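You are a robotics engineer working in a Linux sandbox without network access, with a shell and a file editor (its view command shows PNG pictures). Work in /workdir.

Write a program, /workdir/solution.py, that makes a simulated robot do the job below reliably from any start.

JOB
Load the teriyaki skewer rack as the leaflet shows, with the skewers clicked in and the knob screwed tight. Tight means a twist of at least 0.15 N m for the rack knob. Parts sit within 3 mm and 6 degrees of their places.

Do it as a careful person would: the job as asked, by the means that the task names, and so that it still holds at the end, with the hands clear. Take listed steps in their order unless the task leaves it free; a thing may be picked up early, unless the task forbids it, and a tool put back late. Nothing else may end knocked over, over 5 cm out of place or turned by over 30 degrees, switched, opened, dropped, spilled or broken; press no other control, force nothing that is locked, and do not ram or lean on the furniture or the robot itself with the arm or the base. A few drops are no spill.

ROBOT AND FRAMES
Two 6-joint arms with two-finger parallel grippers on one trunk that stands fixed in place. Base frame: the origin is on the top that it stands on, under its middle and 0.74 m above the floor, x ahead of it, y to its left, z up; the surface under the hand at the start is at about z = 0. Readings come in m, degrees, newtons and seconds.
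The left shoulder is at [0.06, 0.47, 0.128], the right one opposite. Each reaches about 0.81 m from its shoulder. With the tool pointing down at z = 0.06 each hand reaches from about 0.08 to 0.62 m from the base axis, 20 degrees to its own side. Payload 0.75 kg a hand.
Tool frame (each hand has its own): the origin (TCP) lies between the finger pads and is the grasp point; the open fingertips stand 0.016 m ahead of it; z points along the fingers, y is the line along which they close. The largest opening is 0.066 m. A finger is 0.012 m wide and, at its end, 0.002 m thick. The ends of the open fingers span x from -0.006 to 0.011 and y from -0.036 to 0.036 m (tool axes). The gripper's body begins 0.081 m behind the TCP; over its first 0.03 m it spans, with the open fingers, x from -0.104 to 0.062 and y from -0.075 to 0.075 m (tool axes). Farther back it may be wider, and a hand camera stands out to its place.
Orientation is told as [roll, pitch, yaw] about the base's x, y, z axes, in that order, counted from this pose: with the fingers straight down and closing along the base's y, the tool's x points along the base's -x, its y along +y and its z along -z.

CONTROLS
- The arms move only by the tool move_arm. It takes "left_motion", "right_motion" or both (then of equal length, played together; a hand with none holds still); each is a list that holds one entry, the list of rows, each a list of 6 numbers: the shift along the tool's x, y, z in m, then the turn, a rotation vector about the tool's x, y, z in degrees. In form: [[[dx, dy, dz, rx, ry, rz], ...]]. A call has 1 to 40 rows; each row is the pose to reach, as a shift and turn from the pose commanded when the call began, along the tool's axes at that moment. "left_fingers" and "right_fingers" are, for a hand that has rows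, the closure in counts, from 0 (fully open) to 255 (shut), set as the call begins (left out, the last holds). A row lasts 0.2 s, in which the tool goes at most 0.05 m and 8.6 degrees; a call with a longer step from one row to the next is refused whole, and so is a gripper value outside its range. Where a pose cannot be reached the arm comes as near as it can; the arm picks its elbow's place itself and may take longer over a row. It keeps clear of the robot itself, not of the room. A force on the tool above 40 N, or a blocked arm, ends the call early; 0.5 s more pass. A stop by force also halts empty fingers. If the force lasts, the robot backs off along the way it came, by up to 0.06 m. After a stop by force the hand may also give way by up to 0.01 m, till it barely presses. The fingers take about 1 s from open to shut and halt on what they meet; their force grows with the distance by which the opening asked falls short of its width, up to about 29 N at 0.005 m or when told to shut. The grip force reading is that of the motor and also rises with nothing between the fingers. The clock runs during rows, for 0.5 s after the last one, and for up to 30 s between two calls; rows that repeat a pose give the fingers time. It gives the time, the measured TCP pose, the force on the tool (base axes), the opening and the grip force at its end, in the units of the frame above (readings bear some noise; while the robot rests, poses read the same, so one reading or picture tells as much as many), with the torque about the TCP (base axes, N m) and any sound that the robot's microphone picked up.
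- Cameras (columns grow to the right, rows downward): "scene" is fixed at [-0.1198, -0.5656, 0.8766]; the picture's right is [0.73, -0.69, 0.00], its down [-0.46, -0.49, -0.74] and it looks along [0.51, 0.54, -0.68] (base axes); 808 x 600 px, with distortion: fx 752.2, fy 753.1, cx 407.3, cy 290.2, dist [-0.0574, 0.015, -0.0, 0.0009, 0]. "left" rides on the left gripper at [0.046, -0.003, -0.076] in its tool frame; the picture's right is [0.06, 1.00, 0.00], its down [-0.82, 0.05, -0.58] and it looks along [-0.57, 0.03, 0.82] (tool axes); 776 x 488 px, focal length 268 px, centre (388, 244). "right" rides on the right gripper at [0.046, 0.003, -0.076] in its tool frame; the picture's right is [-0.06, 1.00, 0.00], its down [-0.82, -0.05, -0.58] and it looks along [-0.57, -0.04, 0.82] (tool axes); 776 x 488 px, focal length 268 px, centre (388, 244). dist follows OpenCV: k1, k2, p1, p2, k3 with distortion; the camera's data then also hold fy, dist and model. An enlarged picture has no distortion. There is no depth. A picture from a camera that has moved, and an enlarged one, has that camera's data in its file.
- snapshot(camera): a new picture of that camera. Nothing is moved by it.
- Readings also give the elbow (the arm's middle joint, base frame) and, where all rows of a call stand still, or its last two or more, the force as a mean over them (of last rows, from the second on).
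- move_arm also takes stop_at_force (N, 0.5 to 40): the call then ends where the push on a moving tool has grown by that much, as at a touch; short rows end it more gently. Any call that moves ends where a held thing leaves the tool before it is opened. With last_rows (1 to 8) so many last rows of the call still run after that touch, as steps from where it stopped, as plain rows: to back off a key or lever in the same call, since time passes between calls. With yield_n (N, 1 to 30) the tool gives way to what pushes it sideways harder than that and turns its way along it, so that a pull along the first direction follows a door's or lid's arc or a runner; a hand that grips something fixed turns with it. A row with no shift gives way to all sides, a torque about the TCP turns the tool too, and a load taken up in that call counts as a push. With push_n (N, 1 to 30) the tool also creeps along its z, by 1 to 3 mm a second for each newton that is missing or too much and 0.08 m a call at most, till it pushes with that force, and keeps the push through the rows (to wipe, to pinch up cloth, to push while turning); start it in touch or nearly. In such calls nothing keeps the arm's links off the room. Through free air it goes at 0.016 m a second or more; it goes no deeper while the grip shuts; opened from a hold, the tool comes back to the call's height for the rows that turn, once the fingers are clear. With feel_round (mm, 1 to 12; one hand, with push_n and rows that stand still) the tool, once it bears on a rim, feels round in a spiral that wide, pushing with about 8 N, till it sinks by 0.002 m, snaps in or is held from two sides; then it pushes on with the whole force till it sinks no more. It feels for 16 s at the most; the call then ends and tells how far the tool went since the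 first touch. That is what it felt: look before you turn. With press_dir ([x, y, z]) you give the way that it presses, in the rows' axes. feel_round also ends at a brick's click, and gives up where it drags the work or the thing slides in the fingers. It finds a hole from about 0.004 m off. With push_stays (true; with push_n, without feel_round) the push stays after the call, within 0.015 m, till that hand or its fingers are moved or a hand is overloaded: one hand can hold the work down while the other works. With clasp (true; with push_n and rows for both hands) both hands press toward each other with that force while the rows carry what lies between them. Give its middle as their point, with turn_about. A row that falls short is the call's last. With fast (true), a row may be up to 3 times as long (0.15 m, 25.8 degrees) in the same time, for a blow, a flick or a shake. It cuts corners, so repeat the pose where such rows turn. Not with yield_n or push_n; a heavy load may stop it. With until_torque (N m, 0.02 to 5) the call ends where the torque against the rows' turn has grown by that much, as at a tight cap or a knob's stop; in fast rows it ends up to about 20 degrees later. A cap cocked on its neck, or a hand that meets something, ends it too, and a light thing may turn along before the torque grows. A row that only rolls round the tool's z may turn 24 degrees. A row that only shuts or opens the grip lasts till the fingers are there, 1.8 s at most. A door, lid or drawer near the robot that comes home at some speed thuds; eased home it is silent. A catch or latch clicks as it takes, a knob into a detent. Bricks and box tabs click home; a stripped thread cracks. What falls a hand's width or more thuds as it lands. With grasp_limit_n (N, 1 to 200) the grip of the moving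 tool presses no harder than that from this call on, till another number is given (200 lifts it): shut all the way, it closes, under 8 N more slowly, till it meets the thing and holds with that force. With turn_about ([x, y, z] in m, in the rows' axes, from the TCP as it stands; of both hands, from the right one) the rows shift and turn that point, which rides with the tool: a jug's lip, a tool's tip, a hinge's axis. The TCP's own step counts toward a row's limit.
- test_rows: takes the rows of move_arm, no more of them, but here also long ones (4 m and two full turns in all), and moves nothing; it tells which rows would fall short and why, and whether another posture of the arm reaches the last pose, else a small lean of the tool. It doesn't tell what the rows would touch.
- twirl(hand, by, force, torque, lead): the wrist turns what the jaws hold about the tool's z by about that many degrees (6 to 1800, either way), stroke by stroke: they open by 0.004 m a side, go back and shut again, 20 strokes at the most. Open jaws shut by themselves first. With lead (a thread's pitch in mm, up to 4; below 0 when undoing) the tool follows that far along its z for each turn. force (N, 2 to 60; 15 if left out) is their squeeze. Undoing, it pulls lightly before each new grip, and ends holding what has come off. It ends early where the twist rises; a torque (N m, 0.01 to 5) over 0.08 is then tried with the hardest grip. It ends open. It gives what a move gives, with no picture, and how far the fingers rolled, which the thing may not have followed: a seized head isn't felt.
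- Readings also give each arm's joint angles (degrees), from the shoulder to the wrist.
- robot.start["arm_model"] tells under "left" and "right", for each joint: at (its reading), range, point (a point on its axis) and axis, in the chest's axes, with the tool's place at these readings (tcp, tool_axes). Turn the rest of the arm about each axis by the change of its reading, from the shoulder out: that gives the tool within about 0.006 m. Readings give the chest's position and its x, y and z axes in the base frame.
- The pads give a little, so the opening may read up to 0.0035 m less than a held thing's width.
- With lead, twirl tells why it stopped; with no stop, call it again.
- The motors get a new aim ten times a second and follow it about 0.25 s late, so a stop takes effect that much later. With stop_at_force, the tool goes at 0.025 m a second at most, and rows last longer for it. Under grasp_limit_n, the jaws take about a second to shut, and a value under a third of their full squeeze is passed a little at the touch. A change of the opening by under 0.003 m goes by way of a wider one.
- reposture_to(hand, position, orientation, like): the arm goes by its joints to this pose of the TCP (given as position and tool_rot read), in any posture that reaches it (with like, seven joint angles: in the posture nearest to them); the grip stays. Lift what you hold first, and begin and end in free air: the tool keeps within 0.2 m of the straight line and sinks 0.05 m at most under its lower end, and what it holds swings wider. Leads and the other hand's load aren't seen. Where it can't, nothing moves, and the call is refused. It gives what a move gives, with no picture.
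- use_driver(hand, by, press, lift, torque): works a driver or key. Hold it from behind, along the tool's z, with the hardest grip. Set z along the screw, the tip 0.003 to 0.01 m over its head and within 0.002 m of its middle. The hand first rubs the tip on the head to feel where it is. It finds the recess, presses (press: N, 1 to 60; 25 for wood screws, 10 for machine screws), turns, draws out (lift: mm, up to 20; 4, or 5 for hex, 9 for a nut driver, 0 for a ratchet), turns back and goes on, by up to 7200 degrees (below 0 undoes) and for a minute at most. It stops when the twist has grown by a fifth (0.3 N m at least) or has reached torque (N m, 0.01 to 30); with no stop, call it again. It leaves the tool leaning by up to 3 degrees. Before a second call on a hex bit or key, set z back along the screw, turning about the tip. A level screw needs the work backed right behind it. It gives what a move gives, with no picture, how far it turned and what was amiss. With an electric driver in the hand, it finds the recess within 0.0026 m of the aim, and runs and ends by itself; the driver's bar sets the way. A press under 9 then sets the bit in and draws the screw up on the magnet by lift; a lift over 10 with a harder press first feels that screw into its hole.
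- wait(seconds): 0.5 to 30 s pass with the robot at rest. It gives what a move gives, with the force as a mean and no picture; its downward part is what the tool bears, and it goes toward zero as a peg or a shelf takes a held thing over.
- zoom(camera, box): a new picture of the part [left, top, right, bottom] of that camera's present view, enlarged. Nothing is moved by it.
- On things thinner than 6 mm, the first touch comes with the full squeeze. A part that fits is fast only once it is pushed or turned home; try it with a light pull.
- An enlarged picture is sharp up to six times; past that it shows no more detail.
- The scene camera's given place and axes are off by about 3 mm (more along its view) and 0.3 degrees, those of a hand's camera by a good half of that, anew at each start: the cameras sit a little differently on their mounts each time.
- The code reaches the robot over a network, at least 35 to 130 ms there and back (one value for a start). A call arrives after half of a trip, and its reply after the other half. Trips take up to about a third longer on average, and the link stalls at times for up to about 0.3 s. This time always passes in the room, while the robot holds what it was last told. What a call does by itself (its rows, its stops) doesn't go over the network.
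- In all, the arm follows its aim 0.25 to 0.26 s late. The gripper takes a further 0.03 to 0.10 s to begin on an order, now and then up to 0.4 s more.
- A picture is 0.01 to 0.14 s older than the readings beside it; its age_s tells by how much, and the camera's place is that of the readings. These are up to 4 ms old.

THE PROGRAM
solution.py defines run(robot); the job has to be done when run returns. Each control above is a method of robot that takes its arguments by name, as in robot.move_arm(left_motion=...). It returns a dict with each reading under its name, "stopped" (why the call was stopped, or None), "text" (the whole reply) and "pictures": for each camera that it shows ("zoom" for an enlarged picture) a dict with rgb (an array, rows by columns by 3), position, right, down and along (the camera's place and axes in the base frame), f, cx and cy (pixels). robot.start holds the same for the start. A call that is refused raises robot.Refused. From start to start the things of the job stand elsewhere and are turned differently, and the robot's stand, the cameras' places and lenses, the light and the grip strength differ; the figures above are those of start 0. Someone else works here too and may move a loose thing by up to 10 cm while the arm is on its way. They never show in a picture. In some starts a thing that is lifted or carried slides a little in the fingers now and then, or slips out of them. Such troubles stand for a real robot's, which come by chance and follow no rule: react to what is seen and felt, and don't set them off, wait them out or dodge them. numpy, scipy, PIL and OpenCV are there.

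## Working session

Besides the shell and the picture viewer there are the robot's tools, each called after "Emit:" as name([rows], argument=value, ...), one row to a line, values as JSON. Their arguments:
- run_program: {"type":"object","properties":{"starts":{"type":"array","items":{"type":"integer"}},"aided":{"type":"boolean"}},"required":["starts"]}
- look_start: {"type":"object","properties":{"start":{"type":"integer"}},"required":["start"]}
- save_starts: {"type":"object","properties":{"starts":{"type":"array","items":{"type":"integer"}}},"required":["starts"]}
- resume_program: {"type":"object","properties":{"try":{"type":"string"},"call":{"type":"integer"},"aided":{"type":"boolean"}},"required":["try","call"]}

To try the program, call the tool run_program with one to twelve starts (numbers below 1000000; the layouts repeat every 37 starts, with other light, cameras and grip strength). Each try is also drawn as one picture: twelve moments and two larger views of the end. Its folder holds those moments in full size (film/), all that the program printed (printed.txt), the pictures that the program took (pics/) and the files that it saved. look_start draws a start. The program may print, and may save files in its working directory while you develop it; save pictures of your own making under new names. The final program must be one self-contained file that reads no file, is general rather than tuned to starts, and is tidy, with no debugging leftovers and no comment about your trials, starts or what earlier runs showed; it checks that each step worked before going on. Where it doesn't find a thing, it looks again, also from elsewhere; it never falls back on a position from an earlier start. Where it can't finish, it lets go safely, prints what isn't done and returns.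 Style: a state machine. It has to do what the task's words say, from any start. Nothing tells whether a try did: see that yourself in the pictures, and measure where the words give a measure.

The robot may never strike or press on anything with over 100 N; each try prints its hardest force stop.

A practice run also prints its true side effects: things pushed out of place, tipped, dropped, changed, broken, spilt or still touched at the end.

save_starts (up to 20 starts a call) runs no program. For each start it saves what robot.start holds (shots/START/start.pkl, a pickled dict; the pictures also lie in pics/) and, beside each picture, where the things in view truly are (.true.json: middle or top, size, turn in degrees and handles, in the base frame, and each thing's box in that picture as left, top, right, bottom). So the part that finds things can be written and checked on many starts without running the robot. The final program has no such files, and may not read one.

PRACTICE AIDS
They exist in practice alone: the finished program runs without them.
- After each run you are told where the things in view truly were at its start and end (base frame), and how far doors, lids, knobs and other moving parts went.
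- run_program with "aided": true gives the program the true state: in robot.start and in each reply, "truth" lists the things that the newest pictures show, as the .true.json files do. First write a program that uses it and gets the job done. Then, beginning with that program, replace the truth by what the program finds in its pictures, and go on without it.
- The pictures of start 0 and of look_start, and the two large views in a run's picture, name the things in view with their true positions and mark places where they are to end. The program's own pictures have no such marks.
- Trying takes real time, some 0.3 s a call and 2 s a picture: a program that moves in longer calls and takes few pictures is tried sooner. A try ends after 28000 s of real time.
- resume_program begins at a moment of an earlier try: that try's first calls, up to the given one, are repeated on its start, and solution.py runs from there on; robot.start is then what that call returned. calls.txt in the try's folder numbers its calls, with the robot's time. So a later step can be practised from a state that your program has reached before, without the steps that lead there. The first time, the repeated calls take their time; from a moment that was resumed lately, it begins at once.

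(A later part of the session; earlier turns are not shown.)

Emit:
run_program(starts=[121,44,120,149,111,41])

```text
start 121: the program ran to its end; ended at 96 s after 80 calls; force stops 0; side effects: none; picture: runs/020_start121/film.png
truly, at the start (base frame, m): skewer rack middle [0.361, 0.145, 0.094], turned -90.0 degrees; chicken chunk middle [0.233, 0.452, 0.02], turned 95.0 degrees; chicken chunk middle [0.238, 0.38, 0.02], turned 142.0 degrees; chicken chunk middle [0.244, 0.309, 0.02], turned -171.0 degrees; mushroom cap middle [0.264, -0.022, 0.021], turned 125.0 degrees; mushroom cap middle [0.269, -0.094, 0.021], turned 172.0 degrees; mushroom cap middle [0.274, -0.166, 0.021], turned -141.0 degrees; chicken chunk middle [0.304, 0.458, 0.02], turned 157.0 degrees; chicken chunk middle [0.31, 0.386, 0.02], turned -156.0 degrees; chicken chunk middle [0.316, 0.315, 0.02], turned -109.0 degrees; pineapple chunk middle [0.334, -0.017, 0.018], turned -173.0 degrees; pineapple chunk middle [0.34, -0.09, 0.018], turned -126.0 degrees; pineapple chunk middle [0.346, -0.162, 0.018], turned -79.0 degrees; broccoli crown middle [0.408, -0.011, 0.029], turned -142.0 degrees; broccoli crown middle [0.413, -0.083, 0.029], turned -95.0 degrees; broccoli crown middle [0.417, -0.155, 0.029], turned -48.0 degrees
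truly, at the end (base frame, m): skewer rack middle [0.361, 0.145, 0.094], turned -90.0 degrees; chicken chunk middle [0.233, 0.452, 0.02], turned 95.0 degrees; chicken chunk middle [0.238, 0.38, 0.02], turned 142.0 degrees; chicken chunk middle [0.244, 0.309, 0.02], turned -171.0 degrees; mushroom cap middle [0.264, -0.022, 0.021], turned 125.0 degrees; mushroom cap middle [0.269, -0.094, 0.021], turned 172.0 degrees; mushroom cap middle [0.274, -0.166, 0.021], turned -141.0 degrees; chicken chunk middle [0.304, 0.458, 0.02], turned 157.0 degrees; chicken chunk middle [0.31, 0.386, 0.02], turned -156.0 degrees; chicken chunk middle [0.316, 0.315, 0.02], turned -109.0 degrees; pineapple chunk middle [0.334, -0.017, 0.018], turned -173.0 degrees; pineapple chunk middle [0.34, -0.09, 0.018], turned -126.0 degrees; pineapple chunk middle [0.346, -0.162, 0.018], turned -79.0 degrees; broccoli crown middle [0.408, -0.011, 0.029], turned -142.0 degrees; broccoli crown middle [0.413, -0.083, 0.029], turned -95.0 degrees; broccoli crown middle [0.417, -0.155, 0.029], turned -48.0 degrees

start 44: the program ran to its end; ended at 92 s after 80 calls; force stops 0; side effects: none; picture: runs/020_start44/film.png
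truly, at the start (base frame, m): skewer rack middle [0.361, 0.145, 0.094], turned -90.0 degrees; chicken chunk middle [0.186, 0.451, 0.02], turned 92.0 degrees; chicken chunk middle [0.189, 0.379, 0.02], turned 139.0 degrees; chicken chunk middle [0.191, 0.307, 0.02], turned -174.0 degrees; mushroom cap middle [0.233, -0.007, 0.021], turned 119.0 degrees; mushroom cap middle [0.231, -0.079, 0.021], turned 166.0 degrees; mushroom cap middle [0.228, -0.151, 0.021], turned -147.0 degrees; chicken chunk middle [0.258, 0.454, 0.02], turned 154.0 degrees; chicken chunk middle [0.261, 0.382, 0.02], turned -159.0 degrees; chicken chunk middle [0.263, 0.31, 0.02], turned -112.0 degrees; pineapple chunk middle [0.304, -0.01, 0.018], turned -179.0 degrees; pineapple chunk middle [0.302, -0.083, 0.018], turned -132.0 degrees; pineapple chunk middle [0.3, -0.155, 0.018], turned -85.0 degrees; broccoli crown middle [0.378, -0.012, 0.029], turned -148.0 degrees; broccoli crown middle [0.375, -0.084, 0.029], turned -101.0 degrees; broccoli crown middle [0.372, -0.156, 0.029], turned -54.0 degrees
truly, at the end (base frame, m): skewer rack middle [0.361, 0.145, 0.094], turned -90.0 degrees; chicken chunk middle [0.186, 0.451, 0.02], turned 92.0 degrees; chicken chunk middle [0.189, 0.379, 0.02], turned 139.0 degrees; chicken chunk middle [0.191, 0.307, 0.02], turned -174.0 degrees; mushroom cap middle [0.233, -0.007, 0.021], turned 119.0 degrees; mushroom cap middle [0.231, -0.079, 0.021], turned 166.0 degrees; mushroom cap middle [0.228, -0.151, 0.021], turned -147.0 degrees; chicken chunk middle [0.258, 0.454, 0.02], turned 154.0 degrees; chicken chunk middle [0.261, 0.382, 0.02], turned -159.0 degrees; chicken chunk middle [0.263, 0.31, 0.02], turned -112.0 degrees; pineapple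 chunk middle [0.304, -0.01, 0.018], turned -179.0 degrees; pineapple chunk middle [0.302, -0.083, 0.018], turned -132.0 degrees; pineapple chunk middle [0.3, -0.155, 0.018], turned -85.0 degrees; broccoli crown middle [0.378, -0.012, 0.029], turned -148.0 degrees; broccoli crown middle [0.375, -0.084, 0.029], turned -101.0 degrees; broccoli crown middle [0.372, -0.156, 0.029], turned -54.0 degrees

start 120: the program ran to its end; ended at 90 s after 80 calls; force stops 0; side effects: none; picture: runs/020_start120/film.png
truly, at the start (base frame, m): skewer rack middle [0.376, 0.135, 0.094], turned -90.0 degrees; chicken chunk middle [0.214, 0.447, 0.02], turned 106.0 degrees; chicken chunk middle [0.233, 0.378, 0.02], turned 153.0 degrees; chicken chunk middle [0.253, 0.308, 0.02], turned -160.0 degrees; mushroom cap middle [0.21, -0.024, 0.021], turned 119.0 degrees; mushroom cap middle [0.208, -0.096, 0.021], turned 166.0 degrees; mushroom cap middle [0.206, -0.168, 0.021], turned -147.0 degrees; chicken chunk middle [0.283, 0.466, 0.02], turned 168.0 degrees; chicken chunk middle [0.303, 0.397, 0.02], turned -145.0 degrees; chicken chunk middle [0.322, 0.328, 0.02], turned -98.0 degrees; pineapple chunk middle [0.28, -0.026, 0.018], turned -179.0 degrees; pineapple chunk middle [0.279, -0.099, 0.018], turned -132.0 degrees; pineapple chunk middle [0.278, -0.172, 0.018], turned -85.0 degrees; broccoli crown middle [0.354, -0.027, 0.029], turned -148.0 degrees; broccoli crown middle [0.351, -0.099, 0.029], turned -101.0 degrees; broccoli crown middle [0.349, -0.172, 0.029], turned -54.0 degrees
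truly, at the end (base frame, m): skewer rack middle [0.376, 0.135, 0.094], turned -90.0 degrees; chicken chunk middle [0.214, 0.447, 0.02], turned 106.0 degrees; chicken chunk middle [0.233, 0.378, 0.02], turned 153.0 degrees; chicken chunk middle [0.253, 0.308, 0.02], turned -160.0 degrees; mushroom cap middle [0.21, -0.024, 0.021], turned 119.0 degrees; mushroom cap middle [0.208, -0.096, 0.021], turned 166.0 degrees; mushroom cap middle [0.206, -0.168, 0.021], turned -147.0 degrees; chicken chunk middle [0.283, 0.466, 0.02], turned 168.0 degrees; chicken chunk middle [0.303, 0.397, 0.02], turned -145.0 degrees; chicken chunk middle [0.322, 0.328, 0.02], turned -98.0 degrees; pineapple chunk middle [0.28, -0.026, 0.018], turned -179.0 degrees; pineapple chunk middle [0.279, -0.099, 0.018], turned -132.0 degrees; pineapple chunk middle [0.278, -0.172, 0.018], turned -85.0 degrees; broccoli crown middle [0.354, -0.027, 0.029], turned -148.0 degrees; broccoli crown middle [0.351, -0.099, 0.029], turned -101.0 degrees; broccoli crown middle [0.349, -0.172, 0.029], turned -54.0 degrees

start 149: the program ran to its end; ended at 94 s after 80 calls; force stops 0; side effects: none; picture: runs/020_start149/film.png
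truly, at the start (base frame, m): skewer rack middle [0.379, 0.095, 0.094], turned -91.0 degrees; chicken chunk middle [0.181, 0.41, 0.02], turned 81.0 degrees; chicken chunk middle [0.169, 0.339, 0.02], turned 128.0 degrees; chicken chunk middle [0.158, 0.268, 0.02], turned 175.0 degrees; mushroom cap middle [0.226, -0.081, 0.021], turned 122.0 degrees; mushroom cap middle [0.228, -0.153, 0.021], turned 169.0 degrees; mushroom cap middle [0.229, -0.225, 0.021], turned -144.0 degrees; chicken chunk middle [0.252, 0.398, 0.02], turned 143.0 degrees; chicken chunk middle [0.24, 0.327, 0.02], turned -170.0 degrees; chicken chunk middle [0.229, 0.256, 0.02], turned -123.0 degrees; pineapple chunk middle [0.297, -0.08, 0.018], turned -176.0 degrees; pineapple chunk middle [0.299, -0.153, 0.018], turned -129.0 degrees; pineapple chunk middle [0.301, -0.226, 0.018], turned -82.0 degrees; broccoli crown middle [0.37, -0.078, 0.029], turned -145.0 degrees; broccoli crown middle [0.371, -0.15, 0.029], turned -98.0 degrees; broccoli crown middle [0.373, -0.222, 0.029], turned -51.0 degrees
truly, at the end (base frame, m): skewer rack middle [0.379, 0.095, 0.094], turned -91.0 degrees; chicken chunk middle [0.181, 0.41, 0.02], turned 81.0 degrees; chicken chunk middle [0.169, 0.339, 0.02], turned 128.0 degrees; chicken chunk middle [0.158, 0.268, 0.02], turned 175.0 degrees; mushroom cap middle [0.226, -0.081, 0.021], turned 122.0 degrees; mushroom cap middle [0.228, -0.153, 0.021], turned 169.0 degrees; mushroom cap middle [0.229, -0.225, 0.021], turned -144.0 degrees; chicken chunk middle [0.252, 0.398, 0.02], turned 143.0 degrees; chicken chunk middle [0.24, 0.327, 0.02], turned -170.0 degrees; chicken chunk middle [0.229, 0.256, 0.02], turned -123.0 degrees; pineapple chunk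 middle [0.297, -0.08, 0.018], turned -176.0 degrees; pineapple chunk middle [0.299, -0.153, 0.018], turned -129.0 degrees; pineapple chunk middle [0.301, -0.226, 0.018], turned -82.0 degrees; broccoli crown middle [0.37, -0.078, 0.029], turned -145.0 degrees; broccoli crown middle [0.371, -0.15, 0.029], turned -98.0 degrees; broccoli crown middle [0.373, -0.222, 0.029], turned -51.0 degrees

start 111: the program ran to its end; ended at 98 s after 80 calls; force stops 0; side effects: none; picture: runs/020_start111/film.png
truly, at the start (base frame, m): skewer rack middle [0.361, 0.145, 0.094], turned -90.0 degrees; chicken chunk middle [0.22, 0.445, 0.02], turned 107.0 degrees; chicken chunk middle [0.241, 0.376, 0.02], turned 154.0 degrees; chicken chunk middle [0.262, 0.307, 0.02], turned -159.0 degrees; mushroom cap middle [0.25, -0.027, 0.021], turned 118.0 degrees; mushroom cap middle [0.247, -0.099, 0.021], turned 165.0 degrees; mushroom cap middle [0.243, -0.171, 0.021], turned -148.0 degrees; chicken chunk middle [0.289, 0.466, 0.02], turned 169.0 degrees; chicken chunk middle [0.31, 0.397, 0.02], turned -144.0 degrees; chicken chunk middle [0.331, 0.328, 0.02], turned -97.0 degrees; pineapple chunk middle [0.32, -0.031, 0.018], turned -180.0 degrees; pineapple chunk middle [0.317, -0.104, 0.018], turned -133.0 degrees; pineapple chunk middle [0.315, -0.176, 0.018], turned -86.0 degrees; broccoli crown middle [0.394, -0.034, 0.029], turned -149.0 degrees; broccoli crown middle [0.39, -0.106, 0.029], turned -102.0 degrees; broccoli crown middle [0.387, -0.178, 0.029], turned -55.0 degrees
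truly, at the end (base frame, m): skewer rack middle [0.361, 0.145, 0.094], turned -90.0 degrees; chicken chunk middle [0.22, 0.445, 0.02], turned 107.0 degrees; chicken chunk middle [0.241, 0.376, 0.02], turned 154.0 degrees; chicken chunk middle [0.262, 0.307, 0.02], turned -159.0 degrees; mushroom cap middle [0.25, -0.027, 0.021], turned 118.0 degrees; mushroom cap middle [0.247, -0.099, 0.021], turned 165.0 degrees; mushroom cap middle [0.243, -0.171, 0.021], turned -148.0 degrees; chicken chunk middle [0.289, 0.466, 0.02], turned 169.0 degrees; chicken chunk middle [0.31, 0.397, 0.02], turned -144.0 degrees; chicken chunk middle [0.331, 0.328, 0.02], turned -97.0 degrees; pineapple chunk middle [0.32, -0.031, 0.018], turned -180.0 degrees; pineapple chunk middle [0.317, -0.104, 0.018], turned -133.0 degrees; pineapple chunk middle [0.315, -0.176, 0.018], turned -86.0 degrees; broccoli crown middle [0.394, -0.034, 0.029], turned -149.0 degrees; broccoli crown middle [0.39, -0.106, 0.029], turned -102.0 degrees; broccoli crown middle [0.387, -0.178, 0.029], turned -55.0 degrees

start 41: the program ran to its end; ended at 94 s after 80 calls; force stops 0; side effects: none; picture: runs/020_start41/film.png
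truly, at the start (base frame, m): skewer rack middle [0.361, 0.145, 0.094], turned -90.0 degrees; chicken chunk middle [0.198, 0.468, 0.02], turned 93.0 degrees; chicken chunk middle [0.201, 0.396, 0.02], turned 140.0 degrees; chicken chunk middle [0.205, 0.324, 0.02], turned -173.0 degrees; mushroom cap middle [0.313, -0.016, 0.021], turned 117.0 degrees; mushroom cap middle [0.307, -0.087, 0.021], turned 164.0 degrees; mushroom cap middle [0.302, -0.159, 0.021], turned -149.0 degrees; chicken chunk middle [0.269, 0.472, 0.02], turned 155.0 degrees; chicken chunk middle [0.273, 0.4, 0.02], turned -158.0 degrees; chicken chunk middle [0.277, 0.328, 0.02], turned -111.0 degrees; pineapple chunk middle [0.383, -0.021, 0.018], turned 179.0 degrees; pineapple chunk middle [0.378, -0.094, 0.018], turned -134.0 degrees; pineapple chunk middle [0.374, -0.167, 0.018], turned -87.0 degrees; broccoli crown middle [0.457, -0.026, 0.029], turned -150.0 degrees; broccoli crown middle [0.451, -0.098, 0.029], turned -103.0 degrees; broccoli crown middle [0.445, -0.17, 0.029], turned -56.0 degrees
truly, at the end (base frame, m): skewer rack middle [0.408, 0.133, 0.094], turned -91.0 degrees; chicken chunk middle [0.198, 0.468, 0.02], turned 93.0 degrees; chicken chunk middle [0.201, 0.396, 0.02], turned 140.0 degrees; chicken chunk middle [0.205, 0.324, 0.02], turned -173.0 degrees; mushroom cap middle [0.313, -0.016, 0.021], turned 117.0 degrees; mushroom cap middle [0.307, -0.087, 0.021], turned 164.0 degrees; mushroom cap middle [0.302, -0.159, 0.021], turned -149.0 degrees; chicken chunk middle [0.269, 0.472, 0.02], turned 155.0 degrees; chicken chunk middle [0.273, 0.4, 0.02], turned -158.0 degrees; chicken chunk middle [0.277, 0.328, 0.02], turned -111.0 degrees; pineapple chunk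 middle [0.383, -0.021, 0.018], turned 179.0 degrees; pineapple chunk middle [0.378, -0.094, 0.018], turned -134.0 degrees; pineapple chunk middle [0.374, -0.167, 0.018], turned -87.0 degrees; broccoli crown middle [0.451, -0.098, 0.029], turned -103.0 degrees; broccoli crown middle [0.445, -0.17, 0.029], turned -56.0 degrees; skewer brace middle [0.414, 0.452, 0.007], turned -30.0 degrees
```

```bash
cd /workdir/dev; cut -c1-330 ../runs/018_start121/out.txt; grep -h -E '\] (left|right) ' ../runs/018_start{44,41,120,149,111}/out.txt | cut -c1-90
```

```text
cut: ../runs/018_start121/out.txt: No such file or directory
grep: ../runs/018_start44/out.txt: No such file or directory
grep: ../runs/018_start41/out.txt: No such file or directory
grep: ../runs/018_start120/out.txt: No such file or directory
grep: ../runs/018_start149/out.txt: No such file or directory
grep: ../runs/018_start111/out.txt: No such file or directory
```

```bash
cd /workdir; ls runs | tail -12; ls dev; cat dev/p1_arm.py
```

```text
016_start43
016_start44
016_start45
016_start47
016_start48
017_start0
020_start111
020_start120
020_start121
020_start149
020_start41
020_start44
_lib.py
ba.py
ba_003_start0_left.pkl
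ba_003_start1_left.pkl
ba_003_start2_left.pkl
ba_003_start4_left.pkl
ba_004_start1_left.pkl
ba_004_start4_left.pkl
ba_004_start5_left.pkl
d_log.py
e1.py
e10.py
e2.py
e3.py
e4.py
e5.py
e6.py
e7.py
e8.py
e9.py
e_head0.py
fit1.py
fit2.py
mont.py
p1_arm.py
p2_vision.py
pl.py
sagfit.py
sagfit2.py
show.py
t1.py
t2.py
t3.py
t4.py
tools.py
vw.py
x_core.py
"""Loads the teriyaki skewer rack: skewers, five layers of food, top spider, knob."""
import itertools

import cv2
import numpy as np
from scipy import ndimage
from scipy.linalg import block_diag
from scipy.optimize import least_squares
from scipy.spatial.transform import Rotation

UP = np.array([0.0, 0.0, 1.0])
TOOL_DOWN = np.diag([-1.0, 1.0, -1.0])
FULL_GAP = 0.066
TRAVEL_HEIGHT = 0.235


class Setback(Exception):
    """A step did not work out and has to be begun again."""


# ---------------------------------------------------------------- geometry

def turn(vector):
    return cv2.Rodrigues(np.asarray(vector, float))[0]


def turn_vector(matrix):
    return Rotation.from_matrix(matrix).as_rotvec()


def attitude(heading, tilt=0.0, spin=0.0, roll=0.0):
    """Tool axes: fingers down, leaning along the heading by tilt, across it by roll."""
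    lean = Rotation.from_euler("ZXY", [heading, roll, -tilt], degrees=True).as_matrix()
    return lean @ turn(UP * np.radians(spin)) @ TOOL_DOWN


def unit(vector):
    return vector / np.linalg.norm(vector, axis=-1, keepdims=True)


def toward(degrees):
    angle = np.radians(degrees)
    return np.stack([np.cos(angle), np.sin(angle), 0.0 * angle], axis=-1)


def bearing(vector):
    return np.degrees(np.arctan2(vector[1], vector[0]))


def wrap(degrees, period=360.0):
    return (degrees + period / 2) % period - period / 2


def at_height(point, z):
    return np.array([point[0], point[1], z])


def apart(a, b):
    """Distance in plan."""
    return float(np.hypot(a[0] - b[0], a[1] - b[1]))


class View:
    """A picture together with the pose of the camera that took it."""

    def __init__(self, picture, tool, mount):
        self.rgb = np.asarray(picture["rgb"])
        self.focal = picture["f"]
        self.centre = np.array([picture["cx"], picture["cy"]]) - 0.5
        self.size = np.array(self.rgb.shape[1::-1])
        self.place(tool, mount)

    def place(self, tool, mount):
        self.tcp, self.tool_axes = tool
        self.eye = self.tcp + self.tool_axes @ mount[0]
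        self.axes = self.tool_axes @ mount[1]

    def project(self, points):
        local = (np.asarray(points) - self.eye) @ self.axes
        return local[..., :2] / np.maximum(local[..., 2:], 1e-3) * self.focal + self.centre

    def ray(self, pixels):
        flat = (np.asarray(pixels, float) - self.centre) / self.focal
        return unit(np.concatenate([flat, np.ones_like(flat[..., :1])], axis=-1) @ self.axes.T)

    def on_level(self, pixels, z):
        ray = self.ray(pixels)
        return self.eye + ray * (z - self.eye[2]) / ray[..., 2:]

    def in_tool(self, points):
        return (points - self.tcp) @ self.tool_axes


# -------------------------------------------------------------------- arms

class Arm:
    """One arm, moved in true coordinates through its calibrated joint offsets."""

    STICTION = np.radians([0.28, 0.22, 0.5, 0.17, 0.1, 0.3])
    STICTION_BY_LOAD = np.array([0, 0.41, 0, 0, 0.3, 0])
    SOFTNESS = np.array([[0, 0, 0], [3.3, 1.7, 1.3], [0, 2.3, 0], [0, 0, 2.05], [0, 0, 2.05], [0, 0, 0]])

    def __init__(self, robot, side):
        self.robot, self.side = robot, side
        sign = 1.0 if side == "left" else -1.0
        self.shoulder = np.array([0.06, 0.47 * sign, 0.128])
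        self.joint_signs = np.array([-sign, 1, 1, -sign, 1, -sign])
        self.errors = np.zeros(15)
        self.read(robot.start)
        picture = robot.start["pictures"][side]
        axes = np.array([picture["right"], picture["down"], picture["along"]]).T
        self.nominal_mount = (np.array([0.0464, -0.0028 * sign, -0.0761]),
                              turn(turn_vector(self.chain(self.joints)[1].T @ axes)))
        self.bias = np.zeros(6)
        self.command = self.command_for(self.joints)
        self.cast = np.ones(3)

    def chain(self, joints):
        """TCP, tool axes, and a point on each joint's axis with that axis."""
        links = ([0, 0, 0], [0.06, 0, 0.3], [0, 0, 0.3], [0, 0, 0], [0, 0, 0], [0, 0, 0.1997])
        point, frame, points, axes = self.shoulder, np.eye(3), [], []
        for angle, index, link in zip(joints, (2, 1, 1, 2, 1, 2), links):
            points.append(point)
            axes.append(frame[:, index])
            frame = frame @ turn(np.eye(3)[index] * angle)
            point = point + frame @ link
        return point, frame, np.array(points), np.array(axes)

    def solve(self, position, axes, seed):
        joints = np.array(seed)
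        for _ in range(40):
            tcp, frame, points, hinges = self.chain(joints)
            miss = np.r_[position - tcp, turn_vector(axes @ frame.T)]
            if np.abs(miss).max() < 1e-6:
                break
            jacobian = np.r_[np.cross(hinges, tcp - points).T, hinges.T]
            step = np.linalg.solve(jacobian.T @ jacobian + 1e-5 * np.eye(6), jacobian.T @ miss)
            joints += step * min(1.0, 0.4 / np.abs(step).max())
        return joints

    def joint_error(self, joints, errors):
        """Zero offsets plus the bending of shoulder, elbow and wrist under the arm's weight."""
        tcp, _, points, hinges = self.chain(joints)
        lever = np.einsum("ij,ij->i", hinges, np.cross((points[4] + tcp) / 2 - points, -UP))
        error = errors[:6].copy()
        error[[1, 2, 4]] += lever[[1, 2, 4]] * errors[12:15]
        return error

    def true_pose(self, joints, errors):
        return self.chain(joints + self.joint_error(joints, errors))[:2]

    def mount(self, errors):
        return self.nominal_mount[0] + errors[6:9], turn(errors[9:12]) @ self.nominal_mount[1]

    def joints_for(self, position, axes, seed):
        true = self.solve(position, axes, seed)
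        return true - self.joint_error(true, self.errors)

    def read(self, reply):
        side = self.side
        axes = Rotation.from_euler("xyz", reply[side + "_tool_rot"], degrees=True).as_matrix() @ TOOL_DOWN
        coarse = np.radians(np.delete(reply[side + "_joint angles"], 2)) * self.joint_signs
        self.joints = self.solve(np.array(reply[side + "_position"]), axes, coarse)
        self.tcp, self.axes = self.true_pose(self.joints, self.errors)
        self.gap = reply[side + "_finger_gap"]
        self.force = np.array(reply.get(side + "_mean force", reply[side + "_wrist_force"]))
        self.reply = reply

    def command_for(self, joints, lead=0.0):
        """The command that holds these joints up; a lead of +-1 also overcomes their friction."""
        tcp, _, points, hinges = self.chain(joints)
        levers = hinges @ np.cross(np.diff([points[1], points[2], points[4], tcp], axis=0), UP).T
        sag = np.radians((self.SOFTNESS * levers).sum(axis=1))
        return joints + sag + self.bias + lead * (self.STICTION + self.STICTION_BY_LOAD * np.abs(sag))

    def rows(self, commands):
        origin, frame = self.chain(self.command)[:2]
        return {self.side + "_motion": [[
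            np.r_[(pose[0] - origin) @ frame, np.degrees(turn_vector(frame.T @ pose[1]))].tolist()
            for pose in map(self.chain, commands)]]}

    def play(self, commands, gap=None, **options):
        if gap is not None:
            options[self.side + "_fingers"] = int(round(255 * (1 - min(gap / FULL_GAP, 1))))
        for first in range(0, len(commands), 40):
            batch = commands[first:first + 40]
            self.read(self.robot.move_arm(**self.rows(batch), **options))
            self.command = batch[-1]
            if self.reply["stopped"] or "out of reach" in self.reply["text"]:
                self.bias = np.zeros(6)
                self.command = self.joints if self.reply["stopped"] else self.command_for(self.joints)
                raise Setback(self.reply["stopped"] or "the arm fell short")

    def line(self, start, position, axes, step):
        """Joint values along the straight way from the joints start to a true pose."""
        origin, frame = self.true_pose(start, self.errors)
        swing = turn_vector(frame.T @ axes)
        count = int(max(np.linalg.norm(position - origin) / step, np.degrees(np.linalg.norm(swing)) / 6.5)) + 1
        way = [start]
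        for part in np.arange(1, count + 1) / count:
            way.append(self.joints_for(origin + part * (position - origin), frame @ turn(part * swing), way[-1]))
        return way[1:]

    def move(self, *poses, step=0.03, learn=0.3, **options):
        """Goes straight through true poses and learns a share of the miss that is left at the end."""
        way = [self.joints]
        for position, axes in poses:
            way += self.line(way[-1], np.asarray(position, float), axes, step)
        lead, commands = np.zeros(6), [self.command_for(self.joints)] if len(way) > 3 else []
        for before, joints in zip(way, way[1:]):
            lead = np.clip(lead + 5 * (joints - before) / self.STICTION, -1, 1)
            commands.append(self.command_for(joints, lead))
        self.play(commands + commands[-1:], **options)
        self.bias += learn * np.clip(way[-1] - self.joints, -0.02, 0.02)

    def reaches(self, position, axes):
        return np.linalg.norm(position - 0.2 * axes[:, 2] - self.shoulder) < 0.592

    def heading_to(self, place):
        return bearing(place - self.shoulder)

    def above(self, place, axes, height=TRAVEL_HEIGHT):
        """The pose at a height over a place, drawn in toward the shoulder as far as the reach demands."""
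        position = at_height(place, height)
        while not self.reaches(position, axes):
            position = position - 0.004 * toward(self.heading_to(place))
        return position, axes

    def travel(self, place, axes, height=TRAVEL_HEIGHT, **options):
        """Rises clear of everything and goes over a place, turning the wrist the way that is open."""
        start, end = self.above(self.tcp, self.axes), self.above(place, axes, height)
        poses = [start] if self.tcp[2] < TRAVEL_HEIGHT - 0.008 else []
        spins = [wrap(bearing(frame[:, 1]) - 90 - self.heading_to(position)) for position, frame in (start, end)]
        if abs(spins[0] - spins[1]) > 100:
            middle = (start[0] + end[0]) / 2
            poses.append(self.above(middle, attitude(self.heading_to(middle) + np.mean(spins))))
        self.move(*poses, end, **options)

    def come_down(self, position, axes, tolerance=0.0012):
        """Arrives from above in short steps, so that friction drags the same way all along."""
        for _ in range(4):
            for rise in (0.012, 0.006, 0.002):
                self.move((position + rise * UP, axes), step=0.012, learn=0.5)
            for _ in range(3):
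                if self.tcp[2] > position[2] + 0.0007:
                    self.move((position, axes), learn=0.4)
            if apart(self.tcp, position) < tolerance and abs(self.tcp[2] - position[2]) < 0.0015:
                return

    def grip(self, gap, **options):
        self.play([self.command_for(self.joints)], gap, **options)

    def look(self):
        picture = self.robot.snapshot(camera=self.side)["pictures"][self.side]
        return View(picture, (self.tcp, self.axes), self.mount(self.errors))

    def look_closely(self, points, margin):
        """An enlarged picture that holds the points with a margin (m) around them."""
        whole = View(self.robot.start["pictures"][self.side], (self.tcp, self.axes), self.mount(self.errors))
        offsets = margin * np.r_[np.eye(3), -np.eye(3)] @ whole.axes.T
        pixels = whole.project(np.reshape(points, (-1, 1, 3)) + offsets).reshape(-1, 2)
        low, high = pixels.min(axis=0), pixels.max(axis=0)
        half = whole.size / 2 * np.clip(((high - low) / whole.size).max(), 1 / 6, 1.0)
        middle = np.clip((low + high) / 2, half, whole.size - half)
        box = [int(round(edge)) for edge in np.r_[middle - half, middle + half]]
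        picture = self.robot.zoom(camera=self.side, box=box)["pictures"]["zoom"]
        return View(picture, (self.tcp, self.axes), self.mount(self.errors))


# ------------------------------------------------------------- calibration

def find_features(view):
    """SIFT features of the picture's stereographic map, which turning the camera leaves alike."""
    scale, half = 2.4 * view.focal, np.array([345, 260])

    def flat(mapped):
        radial = (mapped - half) / scale
        return 2 * radial / (1 - (radial ** 2).sum(axis=-1, keepdims=True))

    grid = np.dstack(np.meshgrid(np.arange(2 * half[0]), np.arange(2 * half[1])))
    source = (flat(grid) * view.focal + view.centre).astype(np.float32)
    grey = cv2.remap(cv2.cvtColor(view.rgb, cv2.COLOR_RGB2GRAY), source, None, cv2.INTER_CUBIC)
    inside = ((source > 8) & (source < view.size - 8)).all(axis=-1).astype(np.uint8)
    sift = cv2.SIFT_create(1500, contrastThreshold=0.015, enable_precise_upscale=True)
    keys, descriptors = sift.detectAndCompute(grey, inside)
    return flat(np.array([key.pt for key in keys]).reshape(-1, 2)), descriptors


def find_tracks(views):
    """Features seen in three views or more, each as a list of (view index, image direction)."""
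    features = [find_features(view) for view in views]
    parent = {}

    def root(node):
        while parent.setdefault(node, node) != node:
            node = parent[node]
        return node

    for i, j in itertools.combinations(range(len(views)), 2):
        (here, first), (there, second) = features[i], features[j]
        if min(len(here), len(there)) < 20:
            continue
        pairs = np.array([(best.queryIdx, best.trainIdx) for best, other in cv2.BFMatcher().knnMatch(first, second, k=2)
                          if best.distance < 0.75 * other.distance
                          and np.abs(here[best.queryIdx] - there[best.trainIdx]).max() > 0.01])
        if len(pairs) < 20:
            continue
        fits = cv2.findEssentialMat(here[pairs[:, 0]], there[pairs[:, 1]], np.eye(3),
                                    cv2.USAC_ACCURATE, 0.999, 1 / views[i].focal)[1]
        if fits is not None and fits.sum() >= 15:
            for a, b in pairs[fits[:, 0] > 0]:
                parent[root((i, a))] = root((j, b))
    groups = {}
    for node in list(parent):
        groups.setdefault(root(node), []).append(node)
    return [[(i, features[i][0][k]) for i, k in group] for group in groups.values()
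            if len({i for i, _ in group}) == len(group) >= 3]


def meet(eyes, rays):
    """The point nearest to all the rays, and how firmly they fix it."""
    across = np.eye(3) - np.einsum("ki,kj->kij", rays, rays)
    total = across.sum(axis=0) + 1e-9 * np.eye(3)
    return np.linalg.solve(total, np.einsum("kij,kj->i", across, eyes)), np.linalg.eigvalsh(total)[0]


def calibrate(arm, views, readings):
    """Bundle adjustment of the arm's errors; returns how many sightings agree with the result."""
    points, sightings = [], []
    for track in find_tracks(views):
        eyes = np.array([views[i].eye for i, _ in track])
        rays = np.array([unit(views[i].axes @ np.r_[seen, 1.0]) for i, seen in track])
        point, firmness = meet(eyes, rays)
        if firmness > 0.01 and ((point - eyes) * rays).sum(axis=1).min() > 0.08:
            sightings += [(i, len(points), seen) for i, seen in track]
            points.append(point)
    if len(points) < 30:
        return 0
    points = np.array(points)
    view_of, point_of, seen = (np.array(column) for column in zip(*sightings))
    count, size = len(views), len(arm.errors)
    spread = np.r_[0.001, 0.008, 0.008, 0.06, 0.03, 0.06, [0.002] * 3, [0.005] * 3, 0.01, 0.01, 0.02,
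                   np.tile([0.00015] * 3 + [0.0007] * 3, count)]
    state = np.r_[arm.errors, np.zeros(6 * count)]

    def cameras(values):
        for view, joints, slack in zip(views, readings, values[size:].reshape(-1, 6)):
            tcp, axes = arm.true_pose(joints, values)
            view.place((tcp + slack[:3], turn(slack[3:]) @ axes), arm.mount(values))
        return np.array([view.eye for view in views]), np.array([view.axes for view in views])

    def gather(index, values, length):
        total = np.zeros((length,) + values.shape[1:])
        np.add.at(total, index, values)
        return total

    for step in range(20):
        eyes, axes = cameras(state)
        if step % 10 == 0:
            nudged = [cameras(state + 1e-5 * nudge) for nudge in np.eye(len(state))]
            by_state = np.array([np.c_[e - eyes, turn_vector(a @ axes.transpose(0, 2, 1))].ravel()
                                 for e, a in nudged]).T / 1e-5
        offset = points[point_of] - eyes[view_of]
        local = np.einsum("kij,ki->kj", axes[view_of], offset)
        miss = (local[:, :2] / local[:, 2:] - seen) * views[0].focal
        by_local = np.concatenate([np.tile(np.eye(2), (len(local), 1, 1)), -local[:, :2, None] / local[:, 2:, None]], 2)
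        by_point = views[0].focal / local[:, 2:, None] * by_local @ axes[view_of].transpose(0, 2, 1)
        by_camera = np.concatenate([-by_point, np.cross(by_point, offset[:, None])], axis=2)
        weight = (10 / (1 + (miss ** 2).sum(axis=1) / max(0.5, 10 * 0.7 ** step) ** 2))[:, None, None]
        point_t, camera_t = weight * by_point.transpose(0, 2, 1), weight * by_camera.transpose(0, 2, 1)
        inverse = np.linalg.inv(gather(point_of, point_t @ by_point, len(points)) + 100 * np.eye(3))
        point_slope = gather(point_of, point_t @ miss[..., None], len(points))
        mixed = np.zeros((len(points), count, 6, 3))
        mixed[point_of, view_of] = camera_t @ by_point
        mixed = mixed.reshape(len(points), -1, 3)
        reduced = (block_diag(*gather(view_of, camera_t @ by_camera, count))
                   - np.tensordot(mixed @ inverse, mixed, ([0, 2], [0, 2])))
        slope = (gather(view_of, camera_t @ miss[..., None], count).ravel()
                 - (mixed @ inverse @ point_slope).sum(axis=0).ravel())
        change = -np.linalg.solve(by_state.T @ reduced @ by_state + np.diag(spread ** -2),
                                  by_state.T @ slope + state / spread ** 2)
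        points -= (inverse @ (point_slope + (by_state @ change @ mixed)[..., None]))[..., 0]
        state += change
    cameras(state)
    arm.errors = state[:size]
    arm.read(arm.reply)
    return int((np.linalg.norm(miss, axis=1) < 0.8).sum())
```

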